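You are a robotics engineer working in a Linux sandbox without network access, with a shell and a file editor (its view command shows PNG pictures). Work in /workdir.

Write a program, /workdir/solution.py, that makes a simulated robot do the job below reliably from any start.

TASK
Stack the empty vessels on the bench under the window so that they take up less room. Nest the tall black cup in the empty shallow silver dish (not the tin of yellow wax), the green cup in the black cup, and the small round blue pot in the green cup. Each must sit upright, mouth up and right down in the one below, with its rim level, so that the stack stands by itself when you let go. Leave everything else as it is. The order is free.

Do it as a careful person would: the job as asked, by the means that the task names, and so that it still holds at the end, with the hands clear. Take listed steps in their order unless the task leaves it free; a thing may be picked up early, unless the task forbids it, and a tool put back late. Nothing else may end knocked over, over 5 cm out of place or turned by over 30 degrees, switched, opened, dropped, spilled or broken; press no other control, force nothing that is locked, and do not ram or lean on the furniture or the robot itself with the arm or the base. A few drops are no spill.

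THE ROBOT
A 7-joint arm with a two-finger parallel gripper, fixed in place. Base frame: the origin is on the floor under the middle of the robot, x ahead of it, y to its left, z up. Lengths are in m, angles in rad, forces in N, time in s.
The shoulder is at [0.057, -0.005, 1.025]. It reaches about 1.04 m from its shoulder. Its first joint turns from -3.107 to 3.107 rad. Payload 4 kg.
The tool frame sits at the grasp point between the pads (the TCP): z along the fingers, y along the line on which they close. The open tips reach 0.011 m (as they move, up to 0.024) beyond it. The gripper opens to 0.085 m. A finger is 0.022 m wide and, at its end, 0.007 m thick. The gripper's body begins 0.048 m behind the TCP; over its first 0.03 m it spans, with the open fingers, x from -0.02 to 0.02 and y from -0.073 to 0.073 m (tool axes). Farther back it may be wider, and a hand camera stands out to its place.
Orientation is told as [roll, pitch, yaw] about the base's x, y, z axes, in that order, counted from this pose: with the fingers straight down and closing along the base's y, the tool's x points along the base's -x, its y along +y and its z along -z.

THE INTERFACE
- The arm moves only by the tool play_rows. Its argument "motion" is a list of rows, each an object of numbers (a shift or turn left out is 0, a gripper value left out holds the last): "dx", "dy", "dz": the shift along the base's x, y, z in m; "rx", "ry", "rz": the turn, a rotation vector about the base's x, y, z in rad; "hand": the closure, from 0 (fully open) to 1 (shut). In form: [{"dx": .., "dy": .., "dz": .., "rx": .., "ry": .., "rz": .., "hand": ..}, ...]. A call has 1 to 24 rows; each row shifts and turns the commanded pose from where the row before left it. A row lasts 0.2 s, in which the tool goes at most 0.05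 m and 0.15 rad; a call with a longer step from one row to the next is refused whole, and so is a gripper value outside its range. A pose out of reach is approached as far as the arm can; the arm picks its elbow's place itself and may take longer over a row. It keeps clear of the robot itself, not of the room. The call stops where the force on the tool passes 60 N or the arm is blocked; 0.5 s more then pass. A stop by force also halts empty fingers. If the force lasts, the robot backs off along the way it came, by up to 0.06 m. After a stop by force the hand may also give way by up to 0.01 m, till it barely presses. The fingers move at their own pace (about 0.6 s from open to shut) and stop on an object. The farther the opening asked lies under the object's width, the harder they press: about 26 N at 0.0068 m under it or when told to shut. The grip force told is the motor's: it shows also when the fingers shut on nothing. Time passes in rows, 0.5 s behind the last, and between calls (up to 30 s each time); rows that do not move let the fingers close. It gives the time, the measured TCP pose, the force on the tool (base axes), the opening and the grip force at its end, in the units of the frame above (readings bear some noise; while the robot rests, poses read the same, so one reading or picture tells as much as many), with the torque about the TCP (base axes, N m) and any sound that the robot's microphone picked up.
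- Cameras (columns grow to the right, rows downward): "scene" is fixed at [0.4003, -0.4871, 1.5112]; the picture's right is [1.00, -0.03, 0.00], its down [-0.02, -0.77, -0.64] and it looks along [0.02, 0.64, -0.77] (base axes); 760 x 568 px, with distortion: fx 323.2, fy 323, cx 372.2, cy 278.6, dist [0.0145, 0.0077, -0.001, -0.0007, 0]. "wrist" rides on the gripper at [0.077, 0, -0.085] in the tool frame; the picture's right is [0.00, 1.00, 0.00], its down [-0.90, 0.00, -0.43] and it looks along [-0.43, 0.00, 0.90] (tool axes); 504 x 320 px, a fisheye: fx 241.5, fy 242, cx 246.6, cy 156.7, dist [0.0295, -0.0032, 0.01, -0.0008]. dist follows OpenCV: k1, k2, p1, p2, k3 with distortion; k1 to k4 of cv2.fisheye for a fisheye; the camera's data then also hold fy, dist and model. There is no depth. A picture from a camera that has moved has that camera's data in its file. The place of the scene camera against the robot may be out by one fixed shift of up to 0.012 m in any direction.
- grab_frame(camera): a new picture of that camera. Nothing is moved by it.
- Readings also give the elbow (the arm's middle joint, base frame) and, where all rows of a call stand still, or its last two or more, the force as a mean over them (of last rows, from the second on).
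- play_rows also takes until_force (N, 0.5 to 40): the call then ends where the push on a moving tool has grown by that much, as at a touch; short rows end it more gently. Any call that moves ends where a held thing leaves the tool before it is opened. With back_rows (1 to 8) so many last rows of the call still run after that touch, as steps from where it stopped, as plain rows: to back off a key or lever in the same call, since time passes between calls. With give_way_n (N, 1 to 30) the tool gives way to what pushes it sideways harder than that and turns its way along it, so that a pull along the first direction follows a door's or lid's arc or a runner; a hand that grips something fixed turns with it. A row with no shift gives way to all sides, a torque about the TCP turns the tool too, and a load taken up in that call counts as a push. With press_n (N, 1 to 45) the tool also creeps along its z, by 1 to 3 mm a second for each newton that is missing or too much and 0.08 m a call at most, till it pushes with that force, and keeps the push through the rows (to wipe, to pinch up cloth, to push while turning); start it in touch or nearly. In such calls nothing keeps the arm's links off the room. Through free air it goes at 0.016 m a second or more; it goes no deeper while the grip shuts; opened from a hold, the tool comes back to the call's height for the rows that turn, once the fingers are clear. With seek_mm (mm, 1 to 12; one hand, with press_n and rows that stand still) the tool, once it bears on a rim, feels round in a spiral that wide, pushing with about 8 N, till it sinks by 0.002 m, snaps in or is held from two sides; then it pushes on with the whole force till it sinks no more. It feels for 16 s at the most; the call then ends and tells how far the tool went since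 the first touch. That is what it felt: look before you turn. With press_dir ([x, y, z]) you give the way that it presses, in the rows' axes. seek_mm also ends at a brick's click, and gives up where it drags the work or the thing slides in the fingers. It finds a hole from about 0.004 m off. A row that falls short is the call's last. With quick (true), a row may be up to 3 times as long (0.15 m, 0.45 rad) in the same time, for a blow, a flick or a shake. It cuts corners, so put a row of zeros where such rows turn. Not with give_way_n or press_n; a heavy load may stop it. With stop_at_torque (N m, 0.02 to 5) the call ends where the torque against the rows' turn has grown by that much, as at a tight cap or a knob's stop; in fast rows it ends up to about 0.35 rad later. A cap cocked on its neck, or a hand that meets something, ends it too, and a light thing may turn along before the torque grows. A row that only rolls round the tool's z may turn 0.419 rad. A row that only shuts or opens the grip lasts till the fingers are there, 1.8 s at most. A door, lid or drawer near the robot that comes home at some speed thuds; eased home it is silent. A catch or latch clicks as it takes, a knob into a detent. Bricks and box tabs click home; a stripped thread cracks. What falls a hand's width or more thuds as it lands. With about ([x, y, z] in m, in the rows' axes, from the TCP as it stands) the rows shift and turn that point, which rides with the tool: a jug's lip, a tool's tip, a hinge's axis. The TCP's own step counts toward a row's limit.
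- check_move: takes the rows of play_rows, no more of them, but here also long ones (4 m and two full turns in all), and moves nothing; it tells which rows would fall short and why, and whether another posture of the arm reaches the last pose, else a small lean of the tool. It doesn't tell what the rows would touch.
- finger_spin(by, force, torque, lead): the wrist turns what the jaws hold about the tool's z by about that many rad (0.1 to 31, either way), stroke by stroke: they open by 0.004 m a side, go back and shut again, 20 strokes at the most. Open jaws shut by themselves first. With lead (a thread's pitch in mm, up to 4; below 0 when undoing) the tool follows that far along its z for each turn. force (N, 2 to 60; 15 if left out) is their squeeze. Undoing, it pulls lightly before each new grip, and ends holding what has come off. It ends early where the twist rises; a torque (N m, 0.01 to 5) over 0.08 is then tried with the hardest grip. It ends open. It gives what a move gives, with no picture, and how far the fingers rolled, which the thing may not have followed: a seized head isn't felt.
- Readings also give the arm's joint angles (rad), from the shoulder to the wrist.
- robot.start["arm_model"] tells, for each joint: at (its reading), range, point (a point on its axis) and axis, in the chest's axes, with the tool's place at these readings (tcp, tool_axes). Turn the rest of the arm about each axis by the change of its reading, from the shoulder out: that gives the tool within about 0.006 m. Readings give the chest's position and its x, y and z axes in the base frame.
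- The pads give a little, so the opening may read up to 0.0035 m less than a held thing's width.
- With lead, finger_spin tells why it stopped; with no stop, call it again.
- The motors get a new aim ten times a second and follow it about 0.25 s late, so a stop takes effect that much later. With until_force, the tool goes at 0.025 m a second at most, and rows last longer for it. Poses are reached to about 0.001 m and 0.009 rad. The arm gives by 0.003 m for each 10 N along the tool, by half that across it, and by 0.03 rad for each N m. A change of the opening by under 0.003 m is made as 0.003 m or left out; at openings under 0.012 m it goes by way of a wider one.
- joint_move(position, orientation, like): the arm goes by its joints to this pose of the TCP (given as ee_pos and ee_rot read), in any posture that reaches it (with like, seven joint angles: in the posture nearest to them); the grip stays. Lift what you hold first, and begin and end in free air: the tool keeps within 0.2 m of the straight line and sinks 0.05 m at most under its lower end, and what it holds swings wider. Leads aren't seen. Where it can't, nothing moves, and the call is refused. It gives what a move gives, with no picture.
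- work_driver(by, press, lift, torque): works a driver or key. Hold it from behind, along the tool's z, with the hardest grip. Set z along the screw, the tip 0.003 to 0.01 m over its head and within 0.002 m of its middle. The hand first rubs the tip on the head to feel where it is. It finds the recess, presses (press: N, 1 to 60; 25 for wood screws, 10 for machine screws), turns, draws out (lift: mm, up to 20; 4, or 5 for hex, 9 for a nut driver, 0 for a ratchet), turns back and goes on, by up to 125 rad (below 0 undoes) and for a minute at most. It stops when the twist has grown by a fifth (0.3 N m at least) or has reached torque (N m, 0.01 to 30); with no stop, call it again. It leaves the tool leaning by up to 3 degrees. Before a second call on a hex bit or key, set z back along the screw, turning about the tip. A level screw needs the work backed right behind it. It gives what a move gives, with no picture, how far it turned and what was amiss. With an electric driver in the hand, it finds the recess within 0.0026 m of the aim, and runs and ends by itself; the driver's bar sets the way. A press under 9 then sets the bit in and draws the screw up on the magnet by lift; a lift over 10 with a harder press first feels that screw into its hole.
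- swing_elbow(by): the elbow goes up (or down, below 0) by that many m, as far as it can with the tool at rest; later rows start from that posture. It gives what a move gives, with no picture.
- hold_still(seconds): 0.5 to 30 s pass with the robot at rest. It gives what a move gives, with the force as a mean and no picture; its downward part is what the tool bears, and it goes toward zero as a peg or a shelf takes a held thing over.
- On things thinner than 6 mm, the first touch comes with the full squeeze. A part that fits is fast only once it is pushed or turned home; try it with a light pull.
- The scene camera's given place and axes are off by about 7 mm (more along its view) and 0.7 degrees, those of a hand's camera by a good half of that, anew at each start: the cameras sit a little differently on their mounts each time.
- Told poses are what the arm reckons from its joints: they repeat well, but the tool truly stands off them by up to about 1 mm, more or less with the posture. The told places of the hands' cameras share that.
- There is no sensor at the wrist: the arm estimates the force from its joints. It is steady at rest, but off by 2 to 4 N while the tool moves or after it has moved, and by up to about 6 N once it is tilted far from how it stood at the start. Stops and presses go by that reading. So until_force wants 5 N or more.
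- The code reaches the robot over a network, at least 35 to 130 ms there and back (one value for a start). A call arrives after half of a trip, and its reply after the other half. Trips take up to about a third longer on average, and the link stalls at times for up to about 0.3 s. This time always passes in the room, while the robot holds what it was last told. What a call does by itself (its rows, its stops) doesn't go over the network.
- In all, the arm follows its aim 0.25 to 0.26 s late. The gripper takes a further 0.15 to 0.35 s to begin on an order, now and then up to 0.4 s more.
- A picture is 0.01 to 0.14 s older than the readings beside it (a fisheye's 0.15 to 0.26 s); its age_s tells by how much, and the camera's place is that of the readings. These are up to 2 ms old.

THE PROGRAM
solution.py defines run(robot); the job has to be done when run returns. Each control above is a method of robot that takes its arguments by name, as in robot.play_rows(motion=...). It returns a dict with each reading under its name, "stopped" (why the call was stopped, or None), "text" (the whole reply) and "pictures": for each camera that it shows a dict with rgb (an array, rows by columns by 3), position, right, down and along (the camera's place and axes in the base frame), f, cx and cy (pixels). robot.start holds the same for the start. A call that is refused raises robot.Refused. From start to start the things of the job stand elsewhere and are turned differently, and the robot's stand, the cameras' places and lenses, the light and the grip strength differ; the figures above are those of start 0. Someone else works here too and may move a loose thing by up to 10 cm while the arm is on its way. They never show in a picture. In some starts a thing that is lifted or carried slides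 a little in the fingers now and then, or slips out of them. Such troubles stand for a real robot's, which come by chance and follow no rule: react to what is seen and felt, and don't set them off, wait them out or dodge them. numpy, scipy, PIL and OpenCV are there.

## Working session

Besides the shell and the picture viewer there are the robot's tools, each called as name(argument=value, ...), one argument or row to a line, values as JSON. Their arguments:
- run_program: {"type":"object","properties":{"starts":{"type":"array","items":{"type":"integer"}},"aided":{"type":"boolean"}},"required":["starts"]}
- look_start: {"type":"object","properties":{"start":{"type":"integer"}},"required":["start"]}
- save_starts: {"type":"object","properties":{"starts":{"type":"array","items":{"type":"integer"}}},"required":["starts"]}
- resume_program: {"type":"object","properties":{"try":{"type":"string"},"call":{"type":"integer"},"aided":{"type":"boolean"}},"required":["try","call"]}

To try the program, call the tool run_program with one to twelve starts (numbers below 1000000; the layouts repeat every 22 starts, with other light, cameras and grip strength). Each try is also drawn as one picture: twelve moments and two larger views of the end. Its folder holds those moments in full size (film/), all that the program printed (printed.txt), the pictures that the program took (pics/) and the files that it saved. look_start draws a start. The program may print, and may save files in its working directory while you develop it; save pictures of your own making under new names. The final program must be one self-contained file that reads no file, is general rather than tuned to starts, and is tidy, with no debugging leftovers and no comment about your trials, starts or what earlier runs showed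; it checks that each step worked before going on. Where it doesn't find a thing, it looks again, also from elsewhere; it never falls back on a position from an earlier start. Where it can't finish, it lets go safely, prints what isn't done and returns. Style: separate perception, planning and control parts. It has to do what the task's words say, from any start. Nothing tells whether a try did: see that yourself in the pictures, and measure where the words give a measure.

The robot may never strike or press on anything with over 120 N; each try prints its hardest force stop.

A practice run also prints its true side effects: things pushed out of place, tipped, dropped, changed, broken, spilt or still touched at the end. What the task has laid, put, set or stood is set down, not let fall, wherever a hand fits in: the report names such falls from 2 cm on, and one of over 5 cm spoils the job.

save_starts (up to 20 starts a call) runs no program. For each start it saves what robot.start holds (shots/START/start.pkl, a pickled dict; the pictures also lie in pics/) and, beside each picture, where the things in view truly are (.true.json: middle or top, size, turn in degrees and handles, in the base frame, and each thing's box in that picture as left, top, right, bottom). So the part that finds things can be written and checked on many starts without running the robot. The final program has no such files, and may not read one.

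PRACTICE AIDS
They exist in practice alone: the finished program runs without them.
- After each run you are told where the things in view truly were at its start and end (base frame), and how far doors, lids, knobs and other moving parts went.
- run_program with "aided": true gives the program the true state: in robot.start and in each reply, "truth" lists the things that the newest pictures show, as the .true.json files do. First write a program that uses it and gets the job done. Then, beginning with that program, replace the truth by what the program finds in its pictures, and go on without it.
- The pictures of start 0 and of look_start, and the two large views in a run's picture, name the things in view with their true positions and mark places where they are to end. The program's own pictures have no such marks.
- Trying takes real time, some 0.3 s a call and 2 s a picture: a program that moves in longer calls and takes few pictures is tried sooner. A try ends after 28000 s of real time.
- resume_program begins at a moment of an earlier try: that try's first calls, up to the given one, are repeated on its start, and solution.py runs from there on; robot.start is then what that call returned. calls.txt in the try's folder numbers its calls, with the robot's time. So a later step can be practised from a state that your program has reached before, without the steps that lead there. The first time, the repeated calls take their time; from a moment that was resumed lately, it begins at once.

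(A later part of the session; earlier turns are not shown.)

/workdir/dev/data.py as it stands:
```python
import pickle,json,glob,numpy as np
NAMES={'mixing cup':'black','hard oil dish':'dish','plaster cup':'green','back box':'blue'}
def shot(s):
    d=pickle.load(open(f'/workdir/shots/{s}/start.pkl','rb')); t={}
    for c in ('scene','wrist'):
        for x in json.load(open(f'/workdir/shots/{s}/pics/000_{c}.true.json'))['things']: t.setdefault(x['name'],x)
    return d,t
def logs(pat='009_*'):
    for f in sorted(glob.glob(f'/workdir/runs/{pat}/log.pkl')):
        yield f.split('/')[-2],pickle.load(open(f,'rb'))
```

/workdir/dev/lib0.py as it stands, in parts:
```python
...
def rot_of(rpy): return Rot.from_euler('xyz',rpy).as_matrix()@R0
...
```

View /workdir/dev/a.png

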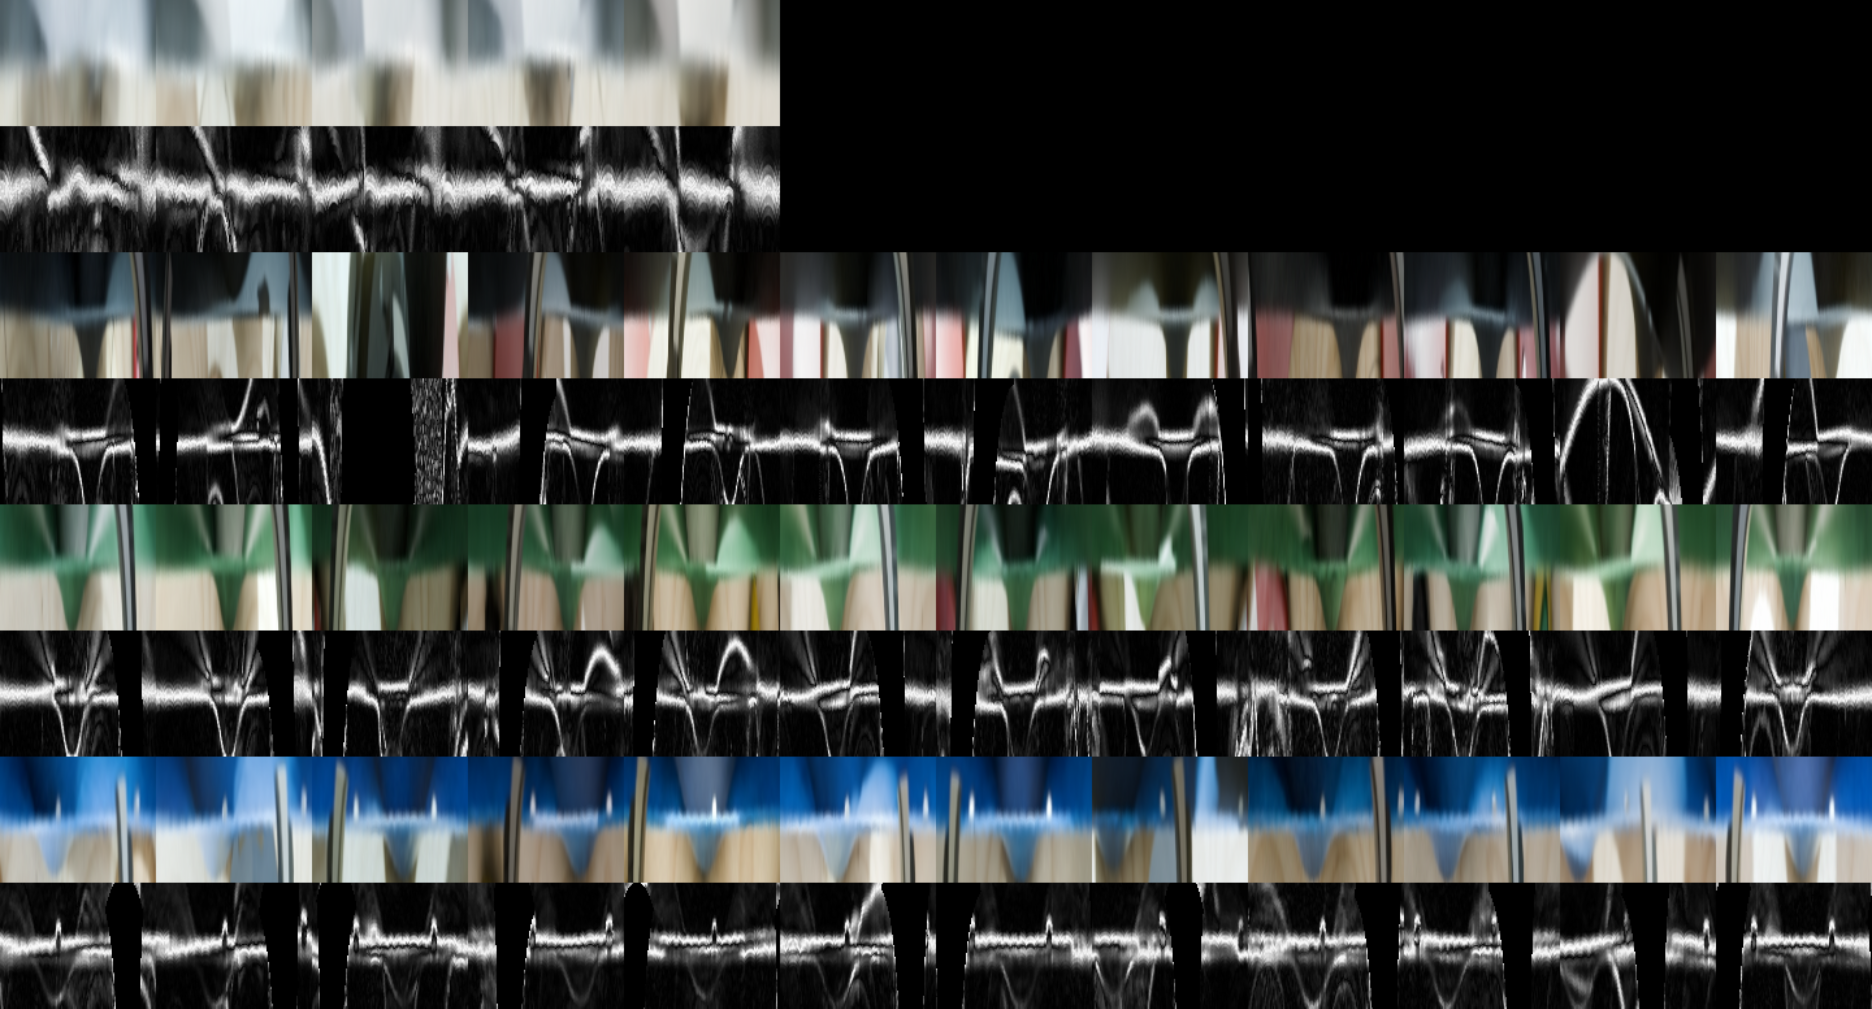

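```bash
cd /workdir; cat > dev/per.py <<'E'
import itertools, math
from dataclasses import dataclass
import cv2, numpy as np
from scipy.signal import fftconvolve
BENCH_Z=0.9
SHOULDER=np.array([0.057,-0.005])
UP=np.array([0,0,1.])
@dataclass(frozen=True)
class Vessel:
    name:str; height:float; rim:float; taper:float; wall:float=0.002
V=dict(dish=Vessel('dish',0.036,0.0542,0.0,0.001),black=Vessel('black',0.11,0.0547,0.085),green=Vessel('green',0.09,0.0515,0.1),blue=Vessel('blue',0.045,0.033,0.0))
class View:
    def __init__(s,pic,hand=None,held=None):
        s.rgb=cv2.GaussianBlur(pic['rgb'].astype(np.float32),(0,0),0.7)
        s.origin=np.array(pic['position'],float)
        u,_,v=np.linalg.svd(np.array([pic['right'],pic['down'],pic['along']],float)); s.axes=u@v
        s.focal=np.array([pic['f'],pic.get('fy',pic['f'])]); s.middle=np.array([pic['cx'],pic['cy']])
        s.dist=np.array(pic.get('dist',[0]*5),float); s.fisheye=pic.get('model')=='fisheye'; s.hand=hand; s.held=held
    def pixels(s,P):
        x,y,z=np.moveaxis((P-s.origin)@s.axes.T,-1,0)
        r=np.hypot(x,y)+1e-9; ang=np.arctan2(r,z); k=s.dist
        if s.fisheye:
            g=ang*np.polyval([k[3],k[2],k[1],k[0],1],ang**2)/r; u,v=x*g,y*g
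        else:
            z=np.maximum(z,1e-3); a,b=x/z,y/z; q=a*a+b*b; g=np.polyval([k[4],k[1],k[0],1],q)
            u=a*g+2*k[2]*a*b+k[3]*(q+2*a*a); v=b*g+k[2]*(q+2*b*b)+2*k[3]*a*b
        return np.stack([u,v],-1)*s.focal+s.middle, ang<1.05
    def hidden(s,P):
        p,R,gap=s.hand
        o=R.T@(s.origin-p); d=(P-s.origin)@R
        t=(0.011-o[0])/np.minimum(d[...,0],-1e-6)
        y=np.abs(o[1]+t*d[...,1])-gap/2; z=o[2]+t*d[...,2]
        h=((z<0.028)&(y>-0.005)&(y<0.019))|((z<-0.015)&(y<0.035+0.6*(-0.015-z)))
        if s.held:
            ves,c=s.held; d=P-s.origin
            for dep in np.linspace(0,ves.height,6):
                q=s.origin+d*((c[2]-dep-s.origin[2])/d[...,2:])
                h|=np.linalg.norm(q[...,:2]-c[:2],axis=-1)<ves.rim-ves.taper*dep+0.003
        return h
    def sample(s,P):
        uv,ok=s.pixels(P); h,w=s.rgb.shape[:2]
        ok&=(uv>1).all(-1)&(uv<[w-2,h-2]).all(-1)
        if s.hand: ok&=~s.hidden(P)
        return cv2.remap(s.rgb,uv.astype(np.float32),None,cv2.INTER_LINEAR),ok
RES=0.002
def grid(lo,hi,res=RES):
    return np.stack(np.meshgrid(np.arange(lo[0],hi[0],res),np.arange(lo[1],hi[1],res)),-1)
def at(G,z): return np.concatenate([G,np.full(G.shape[:-1]+(1,),z)],-1)
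def conv(a,k): return fftconvolve(a,k,mode='same')
def polar(r):
    n=int(r/RES)+4; x,y=np.meshgrid(*[np.arange(-n,n+1)*RES]*2)
    return np.hypot(x,y),np.arctan2(y,x)
def ring_score(im,ok,r,eps=2.0):
    gx=cv2.Sobel(im,cv2.CV_32F,1,0,scale=1/8); gy=cv2.Sobel(im,cv2.CV_32F,0,1,scale=1/8)
    ok=cv2.erode(ok.astype(np.uint8),np.ones((3,3))).astype(np.float32)
    xx,yy,xy=[cv2.GaussianBlur(a.mean(-1)*ok,(0,0),0.7) for a in (gx*gx,gy*gy,gx*gy)]
    w=ok/(xx+yy+eps**2)
    rad,ang=polar(r); k=np.exp(-0.5*((rad-r)/0.0015)**2); k/=k.sum()
    sc=conv((xx-yy)*w,k*np.cos(2*ang))+conv(2*xy*w,k*np.sin(2*ang))
    return sc,conv(ok,k)
def disc_mean(a,ok,r):
    rad,_=polar(r); k=(rad<r).astype(float); k/=k.sum()
    return conv(a*ok,k)/np.maximum(conv(ok.astype(float),k),0.02)
def ramp(x,lo,hi): return np.clip((x-lo)/(hi-lo),0,1)
def colours(im):
    r,g,b=np.moveaxis(im,-1,0); top=im.max(-1)+20
    green=ramp((g-np.maximum(r,b))/top,0.04,0.12)
    blue=ramp((b-g)/top,0.08,0.18)*ramp((b-r)/top,0.2,0.35)
    plain=(1-green)*(1-blue)
    return dict(green=green,blue=blue,black=plain*ramp(top,130,85)*ramp((r-b)/top,0.4,0.25),
                dish=plain*ramp(top,75,105)*ramp((r-b)/top,0.14,0.06),
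                red=ramp((r-g)/top,0.1,0.18)*ramp((g-b)/np.maximum(r-g,1),0.6,0.35))
def score_map(v,G,k,z=None):
    ves=V[k]; im,ok=v.sample(at(G,0.9+ves.height if z is None else z)); sc,vis=ring_score(im,ok,ves.rim-ves.wall/2)
    c=disc_mean(colours(im)[k],ok,0.9*ves.rim)
    return sc*ramp(c,0.1,0.6),sc,c,vis
TH=np.linspace(0,2*np.pi,120,endpoint=False); OUT=np.stack([np.cos(TH),np.sin(TH),0*TH],-1)
ST=0.00025; RHO=np.arange(-48,49)*ST
def fit_rim(v,ves,c,free=3,steps=(0.0016,0.0008,0.0004,0.0002),n=4):
    c=np.array(c,float); slope=np.zeros(2)
    for step in steps:
        rim=c+ves.rim*OUT; rim[:,2]+=ves.rim*OUT[:,:2]@slope
        ray=rim-v.origin
        near=((OUT-ves.taper*UP)*ray).sum(1)<0
        im,ok=v.sample((rim-(near*ves.wall)[:,None]*OUT)[:,None]+RHO[:,None]*OUT[:,None])
        g=np.linalg.norm(np.gradient(im,axis=1),axis=-1)*ok
        E=cv2.GaussianBlur((g/(g.max(1,keepdims=True)+0.5)).astype(np.float32),(0,0),max(step/ST/2,1),sigmaY=0.1)
        lift=(ray*OUT).sum(1)/-ray[:,2]
        sight=(c-v.origin)/(c-v.origin)[2]
        J=np.stack([OUT[:,0],OUT[:,1],2*(lift+OUT@sight),2*lift*OUT[:,0],2*lift*OUT[:,1]])[:free]
        D=step*np.array(list(itertools.product(range(-n,n+1),repeat=free)))
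        idx=np.clip(48+D@J/ST,0,95.99); lo=idx.astype(int); f=idx-lo; rows=np.arange(120)
        sc=(E[rows,lo]*(1-f)+E[rows,lo+1]*f).mean(1)
        d=np.zeros(5); d[:free]=D[np.argmax(sc)]
        c+=np.array([d[0],d[1],0])+2*d[2]*sight; slope+=2*d[3:]/ves.rim
    vis=ok[:,48].mean()
    return c,sc.max()/max(vis,0.05),vis,slope
E
cat > dev/t3.py <<'E'
import sys; sys.path.insert(0,'/workdir/dev')
from data import *; from per import *; from lib0 import rot_of
DST={'mixing cup':'hard oil dish','plaster cup':'mixing cup','back box':'plaster cup'}
rng=np.random.default_rng(0); allr={}
for run,L in logs():
    res=[]
    for l in L:
        if l['cam']!='wrist' or ' ' not in l['tag']: continue
        st,nm=l['tag'].split(' ',1); R=rot_of(l['rot']); v=View(l['pic'],(l['p'],R,l['gap']))
        def tru(n): t=l['truth'][n]; return np.array([*t['centre'][:2],t['centre'][2]+V[NAMES[n]].height/2])
        c,sc,vis,_=fit_rim(v,V[NAMES[nm]],tru(nm)+rng.normal(0,0.001,3))
        e=1000*R.T@(c-tru(nm)); res.append((st+' '+NAMES[nm],e,sc,vis))
        if st in('above','over'):
            v.held=(V[NAMES[nm]],c); d=DST[nm]
            c,sc,vis,_=fit_rim(v,V[NAMES[d]],tru(d)+R@[0,0,1]*np.median([r[1][2] for r in res])/1000,free=2)
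            res.append((st+' T '+NAMES[d],1000*R.T@(c-tru(d)),sc,vis))
    m=np.median([r[1] for r in res],0); print(run,np.round(m,1))
    for t,e,sc,vis in res: allr.setdefault(t,[]).append([*(e-m),sc,vis])
for t,a in allr.items():
    a=np.array(a); print(f'{t:14s}',len(a),'med',np.round(np.median(a,0),2),'mad',np.round(1.48*np.median(abs(a-np.median(a,0)),0)[:3],1),'max',np.round(abs(a[:,:3]).max(0),1),'minsc',np.round(np.sort(a[:,3])[:3],2))
E
time python3 dev/t3.py
```

```text
009_start1 [-3.   0.3  4.4]
009_start10 [ 0.6  3.7 -1. ]
009_start11 [ 0.2 -1.   1.4]
009_start12 [-2.5 -2.5  7.3]
009_start13 [4.3 3.9 0.8]
009_start15 [-5.3  1.6  1.1]
009_start18 [-1.  -1.5 -6.1]
009_start19 [-0.4 -1.5  4.5]
009_start20 [-3.7  1.6  0.5]
009_start35 [-0.3  2.  -3.4]
009_start37 [-4.6  1.6  1. ]
009_start7 [ 1.5  3.4 -0.7]
pre black      18 med [-0.36 -0.71 -0.48  0.77  0.85] mad [0.9 2.2 0.9] max [18.4  5.7 12.8] minsc [0.34 0.36 0.71]
held black     13 med [0.   0.07 0.22 0.75 0.56] mad [1.1 0.9 0.5] max [3.7 7.5 5.6] minsc [0.44 0.65 0.69]
above black    12 med [-0.55  0.29 -0.26  0.78  0.56] mad [0.9 0.5 0.4] max [1.5 1.5 1.1] minsc [0.69 0.72 0.73]
above T dish   12 med [ 1.08 -0.9  -0.14  0.71  0.5 ] mad [1.3 0.8 0.2] max [2.6 2.9 0.7] minsc [0.56 0.6  0.65]
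over black     12 med [-0.68  0.   -0.27  0.78  0.56] mad [0.6 0.2 0.3] max [1.6 2.1 0.9] minsc [0.72 0.75 0.76]
over T dish    12 med [ 0.2  -0.07 -0.07  0.67  0.44] mad [0.7 1.2 0.2] max [1.5 2.8 0.7] minsc [0.61 0.62 0.63]
after black    12 med [ 0.09 -0.01  1.54  0.78  0.83] mad [0.3 0.4 0.8] max [1.6 1.2 3.7] minsc [0.75 0.76 0.76]
pre green      14 med [ 0.1  -0.19 -0.87  0.75  0.84] mad [0.3 0.9 1.4] max [2.2 2.7 2.9] minsc [0.6  0.67 0.7 ]
held green     14 med [-0.02 -0.19 -0.08  0.72  0.57] mad [0.6 1.6 0.7] max [1.9 2.4 2.1] minsc [0.6  0.64 0.66]
above green    12 med [-0.01  0.22  0.35  0.74  0.57] mad [0.5 1.6 1.2] max [1.7 2.2 2.7] minsc [0.68 0.69 0.69]
above T black  12 med [ 0.49  0.29 -0.05  0.63  0.51] mad [0.7 0.5 0.2] max [1.8 2.8 0.7] minsc [0.49 0.55 0.59]
over green     12 med [-0.5  -0.14  0.2   0.73  0.58] mad [0.9 0.7 1.1] max [3.  2.4 2.2] minsc [0.68 0.69 0.71]
over T black   12 med [ 0.28 -0.24 -0.02  0.62  0.48] mad [0.5 0.7 0.2] max [1.6 1.1 0.5] minsc [0.48 0.54 0.56]
after green    12 med [ 0.92  0.07 -1.05  0.73  0.82] mad [1.7 1.2 3.4] max [ 5.5  4.1 10.9] minsc [0.67 0.7  0.7 ]
pre blue       13 med [-0.6  -0.36  3.8   0.76  0.81] mad [1.5 0.6 6.7] max [4.6 1.3 9.8] minsc [0.71 0.73 0.73]
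held blue      13 med [-2.07  1.17  4.05  0.76  0.5 ] mad [2.2 2.  4.2] max [4.1 5.2 9.7] minsc [0.64 0.65 0.68]
above blue     12 med [-1.8   0.97  2.28  0.76  0.48] mad [1.5 3.8 3.1] max [5.2 4.  8.8] minsc [0.66 0.71 0.71]
above T green  12 med [ 3.26  0.7  -0.    0.6   0.58] mad [0.7 2.6 0. ] max [5.8 3.6 0. ] minsc [0.44 0.46 0.48]
over blue      12 med [-2.39  1.38  4.2   0.76  0.48] mad [1.9 4.  3.5] max [ 5.8  4.6 10.1] minsc [0.64 0.72 0.72]
over T green   12 med [2.25 0.21 0.   0.6  0.53] mad [1.5 3.1 0. ] max [4.5 4.3 0. ] minsc [0.42 0.44 0.51]
after blue     12 med [ 0.   -0.76  0.73  0.78  1.  ] mad [0.9 1.3 2. ] max [4.1 2.3 7.4] minsc [0.65 0.74 0.74]
real	0m4.179s
user	0m4.280s
sys	0m0.072s
```

```bash
cd /workdir; cat > dev/t4.py <<'E'
import sys; sys.path.insert(0,'/workdir/dev')
from data import *; from per import *; from lib0 import rot_of
items={k:[] for k in V}
for run,L in logs():
    es=[]; its=[]
    for l in L:
        if l['cam']!='wrist' or ' ' not in l['tag']: continue
        st,nm=l['tag'].split(' ',1); R=rot_of(l['rot']); v=View(l['pic'],(l['p'],R,l['gap']))
        t=l['truth'][nm]; c=np.array([*t['centre'][:2],t['centre'][2]+V[NAMES[nm]].height/2])
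        if t['tilt']>1: continue
        if NAMES[nm]=='black': es.append(R.T@(fit_rim(v,V['black'],c)[0]-c))
        if st in('pre','held','above') : its.append((NAMES[nm],st,v,R,c))
    m=np.median(es,0)
    for k,st,v,R,c in its: items[k].append((st,v,R,c+R@m))
for k,rs,ws in (('black',[0.0547],[0.0015,0.002,0.0025,0.003]),('green',[0.0515,0.052],[0.0015,0.002,0.0025,0.003]),('blue',[0.033,0.0335,0.034],[0.002,0.0025,0.003,0.0035])):
    for r in rs:
        for w in ws:
            ves=Vessel(k,V[k].height,r,V[k].taper,w); out=f'{k} {r} {w}'
            for grp in (('pre',),('held','above')):
                a=[]
                for st,v,R,c in items[k]:
                    if st in grp:
                        f,sc,vis,_=fit_rim(v,ves,c); a.append([*(1000*R.T@(f-c)),sc])
                a=np.array(a); out+=f' | {np.round(np.median(a,0),2)} {np.round(1.48*np.median(abs(a-np.median(a,0)),0)[:3],1)}'
            print(out)
E
time python3 dev/t4.py
```

```text
black 0.0547 0.0015 | [-0.38 -0.78 -0.56  0.75] [1.3 2.1 1.6] | [-0.51  0.17  0.45  0.8 ] [0.4 0.9 0.6]
black 0.0547 0.002 | [-0.06 -0.47 -0.57  0.77] [0.4 1.7 1. ] | [-0.02  0.11  0.05  0.79] [0.5 0.8 0.5]
black 0.0547 0.0025 | [ 0.39 -0.61 -1.08  0.8 ] [0.5 1.7 1. ] | [ 0.47  0.04 -0.46  0.77] [0.5 0.7 0.6]
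black 0.0547 0.003 | [ 0.8  -0.83 -1.52  0.8 ] [0.5 1.3 1.1] | [ 1.05 -0.04 -0.84  0.75] [0.5 1.  0.2]
green 0.0515 0.0015 | [ 0.06 -0.48 -0.69  0.71] [1.2 1.4 1.3] | [-0.25  0.12  0.14  0.72] [0.9 1.3 1.1]
green 0.0515 0.002 | [ 0.18 -0.08 -1.27  0.75] [0.8 1.1 1.3] | [0.18 0.1  0.08 0.74] [0.6 1.2 1.2]
green 0.0515 0.0025 | [ 0.7  -0.21 -1.7   0.78] [0.9 1.3 1.2] | [ 0.75  0.15 -0.02  0.75] [0.6 1.1 1.2]
green 0.0515 0.003 | [ 1.13 -0.12 -1.88  0.78] [0.6 1.5 1. ] | [ 1.32 -0.31 -0.87  0.76] [0.7 0.9 1. ]
green 0.052 0.0015 | [-1.02 -0.23  1.05  0.71] [0.8 1.1 1.5] | [-1.1   0.46  1.69  0.72] [0.9 1.7 1. ]
green 0.052 0.002 | [-0.67 -0.27  0.05  0.74] [0.7 0.6 1.5] | [-0.66  0.52  1.13  0.74] [0.6 1.6 1. ]
green 0.052 0.0025 | [-0.02 -0.35 -0.03  0.78] [1.  0.5 1.1] | [0.04 0.12 0.62 0.75] [0.7 1.4 0.9]
green 0.052 0.003 | [ 0.35 -0.13 -0.33  0.78] [0.7 0.8 0.8] | [ 0.44 -0.09  0.01  0.76] [0.6 1.  1. ]
blue 0.033 0.002 | [-0.07 -0.12  3.2   0.76] [2.2 1.1 7.1] | [ 1.01  2.42 -3.19  0.64] [0. 0. 0.]
blue 0.033 0.0025 | [ 0.61 -0.26 -0.79  0.74] [1.6 1.1 3.6] | [ 1.01  2.42 -3.19  0.64] [0. 0. 0.]
blue 0.033 0.003 | [ 1.84 -0.02  2.    0.75] [1.7 1.4 6.5] | [ 1.01  2.42 -3.19  0.64] [0. 0. 0.]
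blue 0.033 0.0035 | [ 2.72  0.02 -2.4   0.74] [1.8 2.1 3.6] | [ 1.01  2.42 -3.19  0.64] [0. 0. 0.]
blue 0.0335 0.002 | [-1.38  0.07  5.6   0.76] [2.3 0.4 7.1] | [-1.86  3.8   3.21  0.65] [0. 0. 0.]
blue 0.0335 0.0025 | [-0.61  0.01  1.6   0.74] [1.4 0.3 3.6] | [-1.86  3.8   3.21  0.65] [0. 0. 0.]
blue 0.0335 0.003 | [ 0.62 -0.11  4.4   0.75] [1.8 0.9 6.5] | [-1.86  3.8   3.21  0.65] [0. 0. 0.]
blue 0.0335 0.0035 | [ 1.59 -0.02  3.6   0.75] [1.5 1.3 5.3] | [-1.86  3.8   3.21  0.65] [0. 0. 0.]
blue 0.034 0.002 | [-2.61  0.27  8.4   0.76] [2.1 1.  7.7] | [-2.26  3.85  4.81  0.64] [0. 0. 0.]
blue 0.034 0.0025 | [-1.83  0.21  4.    0.74] [1.8 0.5 3.6] | [-2.26  3.85  4.81  0.64] [0. 0. 0.]
blue 0.034 0.003 | [-0.61  0.11  6.8   0.75] [1.7 0.6 6.5] | [-2.26  3.85  4.81  0.64] [0. 0. 0.]
blue 0.034 0.0035 | [0.36 0.29 1.6  0.75] [1.8 0.9 3.5] | [-2.26  3.85  4.81  0.64] [0. 0. 0.]
real	0m8.183s
user	0m8.072s
sys	0m0.288s
```

```bash
cd /workdir; python3 - <<'E'
s=open('dev/per.py').read()
a=s.index('def fit_rim')
s=s[:a]+'''W2=0.6
def fit_rim(v,ves,c,free=3,steps=(0.0016,0.0008,0.0004,0.0002),n=4):
    c=np.array(c,float); slope=np.zeros(2)
    for step in steps:
        rim=c+(ves.rim-ves.wall/2)*OUT; rim[:,2]+=ves.rim*OUT[:,:2]@slope
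        ray=rim-v.origin
        near=((OUT-ves.taper*UP)*ray).sum(1)<0
        im,ok=v.sample(rim[:,None]+RHO[:,None]*OUT[:,None])
        g=np.linalg.norm(np.gradient(im,axis=1),axis=-1)*ok
        E=cv2.GaussianBlur(np.sqrt(g/(g.max(1,keepdims=True)+0.5)).astype(np.float32),(0,0),max(step/ST/2,1),sigmaY=0.1)
        h=round(ves.wall/2/ST); inner,outer=np.roll(E,h,1),np.roll(E,-h,1)
        E=np.where(near[:,None],inner+W2*outer,outer+W2*inner)/(1+W2)
        lift=(ray*OUT).sum(1)/-ray[:,2]
        sight=(c-v.origin)/(c-v.origin)[2]
        J=np.stack([OUT[:,0],OUT[:,1],2*(lift+OUT@sight),2*lift*OUT[:,0],2*lift*OUT[:,1]])[:free]
        D=step*np.array(list(itertools.product(range(-n,n+1),repeat=free)))
        idx=np.clip(48+D@J/ST,0,95.99); lo=idx.astype(int); f=idx-lo; rows=np.arange(120)
        sc=(E[rows,lo]*(1-f)+E[rows,lo+1]*f).mean(1)
        d=np.zeros(5); d[:free]=D[np.argmax(sc)]
        c+=np.array([d[0],d[1],0])+2*d[2]*sight; slope+=2*d[3:]/ves.rim
    vis=ok[:,48].mean()
    return c,sc.max()/max(vis,0.05),vis,slope
'''
s=s.replace("0.0547,0.085)","0.055,0.085)").replace("0.0515,0.1)","0.052,0.1)").replace("0.033,0.0))","0.0337,0.0))").replace("wall:float=0.002","wall:float=0.003")
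open('dev/per.py','w').write(s)
E
for w in 0.3 0.6 1.0; do sed -i "s/^W2=.*/W2=$w/" dev/per.py; echo W2 $w; python3 dev/t3.py | grep -v 009_ | grep -v over| cut -c1-110; done
```

```text
W2 0.3
pre black      18 med [-0.41 -0.87 -0.53  0.78  0.84] mad [1.  1.1 0.7] max [18.2  3.7 11.6] minsc [0.47 0.49 
held black     13 med [0.4  0.   0.35 0.75 0.57] mad [1.  0.7 0.6] max [4.9 9.5 3.2] minsc [0.53 0.71 0.73]
above black    12 med [ 0.36  0.3  -0.28  0.75  0.56] mad [0.5 0.7 0.4] max [1.1 0.9 1.2] minsc [0.72 0.73 0.7
above T dish   12 med [ 0.52 -0.22 -0.14  0.83  0.48] mad [1.1 1.  0.1] max [2.3 3.3 1. ] minsc [0.72 0.74 0.8
after black    12 med [ 0.07 -0.01  1.03  0.79  0.83] mad [0.6 0.5 0.8] max [0.8 1.2 4.2] minsc [0.75 0.76 0.7
pre green      14 med [-0.01 -0.15 -0.26  0.79  0.84] mad [0.9 0.3 1.4] max [1.4 2.7 2.8] minsc [0.69 0.71 0.7
held green     14 med [-0.19 -0.18  0.02  0.75  0.58] mad [0.7 1.  0.8] max [1.8 1.9 2.1] minsc [0.65 0.7  0.7
above green    12 med [0.1  0.23 0.02 0.79 0.58] mad [0.4 1.  1.3] max [1.6 2.5 2.7] minsc [0.72 0.76 0.78]
above T black  12 med [ 0.92  0.18 -0.03  0.68  0.48] mad [0.9 0.5 0.2] max [2.2 3.6 0.8] minsc [0.63 0.64 0.6
after green    12 med [ 1.71 -0.92 -1.72  0.76  0.83] mad [2.5 1.6 4.2] max [5.1 2.2 8.3] minsc [0.71 0.74 0.7
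pre blue       13 med [0.   0.25 0.39 0.81 0.8 ] mad [1.6 0.3 1. ] max [2.  0.7 1.6] minsc [0.72 0.75 0.76]
held blue      13 med [-1.3   0.88  3.51  0.78  0.5 ] mad [0.9 3.6 1.6] max [4.3 4.4 9.5] minsc [0.64 0.69 0.7
above blue     12 med [-1.79  1.69  3.04  0.82  0.49] mad [0.3 4.4 0.4] max [3.8 4.9 6.6] minsc [0.76 0.78 0.8
above T green  12 med [ 3.36 -0.24 -0.01  0.72  0.57] mad [0.9 1.8 0. ] max [4.5 3.9 0. ] minsc [0.57 0.62 0.6
after blue     12 med [-0.71 -0.16  3.39  0.82  1.  ] mad [0.5 0.7 0.4] max [1.8 2.2 4.9] minsc [0.75 0.78 0.7
W2 0.6
pre black      18 med [-0.18 -0.91 -0.14  0.73  0.84] mad [0.9 1.5 0.5] max [15.2  6.2  7.4] minsc [0.46 0.49 
held black     13 med [ 0.35 -0.04 -0.12  0.71  0.57] mad [0.9 0.4 0.3] max [ 6.2 12.7  1.2] minsc [0.47 0.64 
above black    12 med [ 0.23  0.3  -0.44  0.71  0.56] mad [0.4 0.4 0.5] max [0.9 1.  2.8] minsc [0.68 0.68 0.6
above T dish   12 med [ 0.46 -0.3  -0.33  0.83  0.48] mad [1.1 1.2 0.3] max [2.  2.8 1.1] minsc [0.72 0.76 0.7
after black    12 med [ 0.21 -0.    0.75  0.73  0.83] mad [0.7 0.5 0.6] max [1.6 1.5 2.1] minsc [0.69 0.71 0.7
pre green      14 med [ 0.09 -0.17 -0.29  0.74  0.84] mad [0.9 0.6 0.9] max [1.2 2.3 3.4] minsc [0.67 0.68 0.6
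held green     14 med [-0.16 -0.07  0.21  0.7   0.57] mad [0.9 0.9 0.7] max [1.8 4.9 5.5] minsc [0.58 0.63 0.6
above green    12 med [0.1  0.06 0.04 0.76 0.58] mad [0.5 0.8 0.6] max [0.8 2.1 2.2] minsc [0.71 0.73 0.74]
above T black  12 med [ 0.76  0.14 -0.06  0.64  0.48] mad [0.5 0.4 0.1] max [2.  3.9 0.9] minsc [0.57 0.61 0.6
after green    12 med [ 0.64 -0.85 -0.6   0.74  0.82] mad [2.1 1.4 5.3] max [5.1 2.5 7.3] minsc [0.69 0.7  0.7
pre blue       13 med [-0.23  0.14  0.47  0.78  0.8 ] mad [1.5 0.4 0.4] max [2.  0.9 2.5] minsc [0.71 0.74 0.7
held blue      13 med [-1.54  1.07  4.01  0.75  0.49] mad [1.1 3.4 0.9] max [3.4 3.4 4.7] minsc [0.67 0.71 0.7
above blue     12 med [-1.89  1.72  3.47  0.81  0.49] mad [0.5 4.  1.1] max [3.5 4.7 7.1] minsc [0.75 0.77 0.7
above T green  12 med [ 2.84  0.37 -0.    0.69  0.57] mad [1.9 1.3 0. ] max [4.3 1.9 0. ] minsc [0.58 0.61 0.6
after blue     12 med [-0.95 -0.08  3.59  0.79  1.  ] mad [0.6 1.  0.8] max [2.  1.8 4.5] minsc [0.74 0.75 0.7
W2 1.0
pre black      18 med [-0.08 -0.79 -0.36  0.69  0.84] mad [1.  1.5 0.5] max [18.9 17.6 23.6] minsc [0.46 0.48 
held black     13 med [ 0.32 -0.22  0.    0.68  0.57] mad [0.9 0.5 0.6] max [4.6 6.9 4.5] minsc [0.5  0.57 0.6
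above black    12 med [ 0.27  0.14 -0.54  0.68  0.56] mad [0.5 0.6 0.8] max [1.5 1.1 2.1] minsc [0.65 0.65 0.6
above T dish   12 med [ 0.1  -0.13 -0.28  0.83  0.48] mad [1.2 0.9 0.3] max [2.4 2.5 2. ] minsc [0.72 0.76 0.7
after black    12 med [0.3  0.08 0.62 0.72 0.83] mad [0.6 0.4 0.9] max [1.9 1.2 1.4] minsc [0.66 0.66 0.67]
pre green      14 med [ 0.33 -0.28 -1.12  0.71  0.84] mad [0.8 0.5 1.8] max [1.3 2.1 4.3] minsc [0.63 0.65 0.6
held green     14 med [-0.13 -0.07  0.29  0.66  0.57] mad [0.7 0.5 0.8] max [1.9 4.9 6.3] minsc [0.55 0.61 0.6
above green    12 med [ 0.   -0.02  0.38  0.76  0.58] mad [0.4 0.6 0.9] max [1.  1.5 2.5] minsc [0.69 0.7  0.7
above T black  12 med [ 0.26  0.08 -0.04  0.61  0.48] mad [0.6 0.4 0.2] max [2.3 3.6 1.6] minsc [0.54 0.55 0.5
after green    12 med [ 0.24 -0.61  0.53  0.72  0.82] mad [1.1 1.9 3. ] max [3.3 3.  6.8] minsc [0.69 0.7  0.7
pre blue       13 med [-0.2   0.24  1.34  0.77  0.8 ] mad [1.6 0.4 0.6] max [2.  0.8 3.1] minsc [0.71 0.72 0.7
held blue      13 med [-1.58  0.87  4.5   0.74  0.49] mad [1.1 3.6 0.8] max [3.5 3.4 6. ] minsc [0.67 0.7  0.7
above blue     12 med [-2.04  1.73  4.24  0.79  0.49] mad [0.7 4.  0.8] max [3.6 4.7 7.6] minsc [0.75 0.76 0.7
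above T green  12 med [ 2.14  1.05 -0.01  0.67  0.57] mad [2.5 1.2 0. ] max [4.5 2.1 0. ] minsc [0.57 0.58 0.6
after blue     12 med [-1.26 -0.1   4.45  0.77  1.  ] mad [0.7 0.8 1.2] max [2.2 1.5 5.4] minsc [0.72 0.73 0.7
```

```bash
cd /workdir; sed -i "s/^W2=.*/W2=0.6/" dev/per.py; python3 - <<'E'
s=open('dev/per.py').read()
s=s.replace("""        E=cv2.GaussianBlur(np.sqrt(g/(g.max(1,keepdims=True)+0.5)).astype(np.float32)""","""        own=np.roll(colours(im)[ves.name],5,1)
        g*=0.1+0.9*own
        E=cv2.GaussianBlur(np.sqrt(g/(g.max(1,keepdims=True)+0.5)).astype(np.float32)""")
open('dev/per.py','w').write(s)
E
python3 dev/t3.py | grep -v 009_ | grep -v "over [bg]"| cut -c1-120
```

```text
pre black      18 med [-0.29 -0.52  0.07  0.62  0.84] mad [0.9 1.2 1.2] max [19.1 18.4 25. ] minsc [0.37 0.42 0.53]
held black     13 med [ 0.   -0.19 -0.08  0.61  0.56] mad [1.  1.2 0.6] max [5.  9.9 3.4] minsc [0.48 0.49 0.54]
above black    12 med [-0.17  0.33 -0.44  0.6   0.56] mad [0.8 1.  0.4] max [1.1 3.4 2.1] minsc [0.55 0.57 0.58]
above T dish   12 med [ 0.6  -0.13 -0.26  0.84  0.48] mad [1.  1.2 0.3] max [2.1 3.1 1.1] minsc [0.73 0.75 0.76]
over T dish    12 med [ 0.25  0.53 -0.33  0.75  0.42] mad [1.  2.1 0.4] max [2.  2.9 0.9] minsc [0.68 0.69 0.72]
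after black    12 med [0.08 0.   1.49 0.61 0.83] mad [0.5 1.3 0.5] max [0.7 1.5 3.3] minsc [0.55 0.57 0.58]
pre green      14 med [ 0.38 -0.12 -0.43  0.72  0.84] mad [0.9 0.3 1.4] max [1.5 2.4 2.5] minsc [0.63 0.67 0.69]
held green     14 med [ 0.07 -0.01 -0.26  0.69  0.57] mad [0.5 0.9 0.7] max [1.1 2.  2. ] minsc [0.59 0.64 0.65]
above green    12 med [0.26 0.1  0.1  0.74 0.58] mad [0.4 0.6 1.4] max [1.2 2.3 2.1] minsc [0.7  0.7  0.71]
above T black  12 med [ 0.41  0.3  -0.08  0.58  0.48] mad [1.2 0.6 0.2] max [2.5 3.7 0.8] minsc [0.46 0.52 0.54]
over T black   12 med [ 0.5  -0.05 -0.03  0.55  0.46] mad [0.6 0.3 0.1] max [1.7 1.3 0.7] minsc [0.51 0.51 0.52]
after green    12 med [ 0.22 -0.37  0.62  0.71  0.82] mad [0.9 1.2 3.3] max [4.5 1.9 3.1] minsc [0.65 0.67 0.69]
pre blue       13 med [-0.45  0.09  1.69  0.72  0.8 ] mad [1.3 0.3 2. ] max [ 4.4  2.3 10.5] minsc [0.61 0.61 0.61]
held blue      13 med [-1.43  1.07  3.55  0.68  0.49] mad [0.9 2.8 1.2] max [ 4.4  5.  10.3] minsc [0.58 0.61 0.61]
above blue     12 med [-1.66  1.26  2.95  0.73  0.49] mad [0.6 4.1 1. ] max [3.6 4.5 6.3] minsc [0.66 0.7  0.72]
above T green  12 med [ 0.79 -0.08 -0.01  0.68  0.57] mad [1.  1.2 0. ] max [4.  1.9 0. ] minsc [0.63 0.66 0.67]
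over T green   12 med [0.61 0.12 0.   0.68 0.52] mad [0.6 0.7 0. ] max [4.  2.1 0. ] minsc [0.63 0.65 0.65]
after blue     12 med [-0.75  0.05  3.54  0.78  1.  ] mad [0.4 1.  0.6] max [1.7 1.7 4.3] minsc [0.71 0.74 0.75]
```

```bash
cd /workdir; sed -i "s/        g\*=0.1+0.9\*own/        if ves.name=='green': g*=0.1+0.9*own/" dev/per.py; cat > dev/t5.py <<'E'
import sys; sys.path.insert(0,'/workdir/dev')
from data import *; from per import *; from lib0 import rot_of
out={}; lug=[]
for run,L in logs():
    for l in L:
        if l['cam']!='wrist' or ' ' not in l['tag']: continue
        st,nm=l['tag'].split(' ',1); R=rot_of(l['rot']); v=View(l['pic'],(l['p'],R,l['gap'])); k=NAMES[nm]
        t=l['truth'][nm]; c=np.array([*t['centre'][:2],t['centre'][2]+V[k].height/2])
        c,sc,_,_=fit_rim(v,V[k],c)
        if st in('held','over','after'):
            c5,sc5,_,sl=fit_rim(v,V[k],c,free=5,steps=(0.0008,0.0006,0.0004,0.0003,0.0002),n=2)
            y=np.array([[np.cos(l['rot'][2]),np.sin(l['rot'][2])],[-np.sin(l['rot'][2]),np.cos(l['rot'][2])]])
            e=np.degrees(y@sl)*[1,-np.sign(l['rot'][0]) if k!='blue' else 1]
            out.setdefault(st+' '+k,[]).append(f"{t['tilt']}:{e[0]:.1f},{e[1]:.1f}")
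        if st=='pre' and k=='blue':
            im,ok=v.sample(c+np.arange(0.025,0.0295,0.0005)[None,:,None]*OUT[:,None])
            w=(im.min(-1)*ok).mean(1); okk=ok.all(1)
            from scipy.ndimage import median_filter,grey_opening
            w=(w-grey_opening(w,9,mode='wrap'))*okk
            w2=w[:60]+w[60:]; i=np.argmax(w2); d=np.abs((np.arange(60)-i+30)%60-30)
            lug.append(f"{(np.degrees(TH[i])-t['yaw']+90)%180-90:.0f}({w2[i]:.0f}/{w2[d>5].max():.0f})")
for k,x in out.items(): print(k,' '.join(x))
print(' '.join(lug))
E
time python3 dev/t5.py
```

```text
held black 0:1.5,1.0 1:-0.7,0.6 0:1.1,0.5 0:-0.1,-1.5 0:0.8,0.7 0:0.7,1.7 0:0.9,0.5 1:0.0,-0.0 6:-2.5,5.6 1:0.6,0.2 0:0.0,-0.0 0:0.0,-0.0 0:0.6,-1.4
over black 0:0.5,1.6 1:0.8,-0.7 0:0.0,0.0 0:0.0,0.0 0:0.2,1.4 0:1.7,-0.7 0:2.6,-1.1 1:0.0,-0.0 1:1.0,0.6 1:1.1,0.6 1:-0.3,-0.8 0:1.9,-1.5
after black 0:0.2,0.8 0:-0.3,1.6 0:-0.3,-0.5 0:-0.2,0.9 0:-0.4,1.2 0:0.8,0.0 0:1.8,1.3 0:-2.2,-0.0 0:0.2,0.8 0:0.7,0.4 0:1.2,1.3 0:-0.6,0.7
held green 0:0.5,-0.7 1:-1.2,0.2 1:0.0,0.0 0:-0.4,-0.0 0:-1.0,0.8 1:1.2,-1.8 0:0.0,0.0 1:0.3,0.9 0:0.5,0.5 0:0.0,-0.0 0:0.6,0.2 1:-1.0,1.7 0:1.8,-1.3 1:-1.6,1.5
over green 1:1.4,0.0 1:0.4,-2.1 1:-1.3,-0.0 0:-0.2,-0.6 1:1.8,0.3 1:0.3,1.6 0:0.0,0.0 1:-1.1,-1.6 2:-1.1,0.1 1:0.1,0.9 1:0.0,-0.0 1:-0.4,-0.1
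after green 1:0.4,-0.1 1:2.4,-2.7 1:-0.9,1.0 0:1.4,0.1 1:0.6,1.8 1:0.7,1.8 0:1.4,-0.0 1:0.0,-0.0 0:0.3,-1.4 0:2.1,-1.1 1:-1.1,1.5 1:0.3,0.5
held blue 3:-0.7,-2.6 3:1.3,-3.9 3:-1.9,0.3 3:0.0,0.0 2:0.0,0.0 3:0.0,0.0 3:0.8,2.8 3:-0.7,-2.0 3:0.4,-2.9 2:0.0,0.0 3:2.1,-2.2 0:0.0,0.0 3:-2.1,1.8
over blue 4:0.0,0.0 3:-1.2,-0.7 3:0.0,0.0 4:0.0,0.0 2:0.0,0.0 3:0.0,0.0 3:0.6,2.4 3:-0.7,0.2 3:-0.7,-0.1 3:0.0,0.0 3:0.0,0.0 3:-1.4,0.5
after blue 1:0.0,0.0 1:-0.5,0.9 1:0.0,0.0 1:0.0,0.0 1:1.5,1.9 1:0.8,-1.7 0:1.6,1.7 1:0.0,0.0 1:0.7,0.1 0:1.0,-1.1 1:1.4,-0.2 1:-1.8,-0.9
2(74/8) 1(131/11) -1(178/6) 0(76/2) -1(66/2) 4(81/7) 0(96/2) 0(96/46) -1(159/7) -1(116/2) -2(125/50) 1(162/4) 0(159/6)
real	0m7.869s
user	0m14.377s
sys	0m0.712s
```

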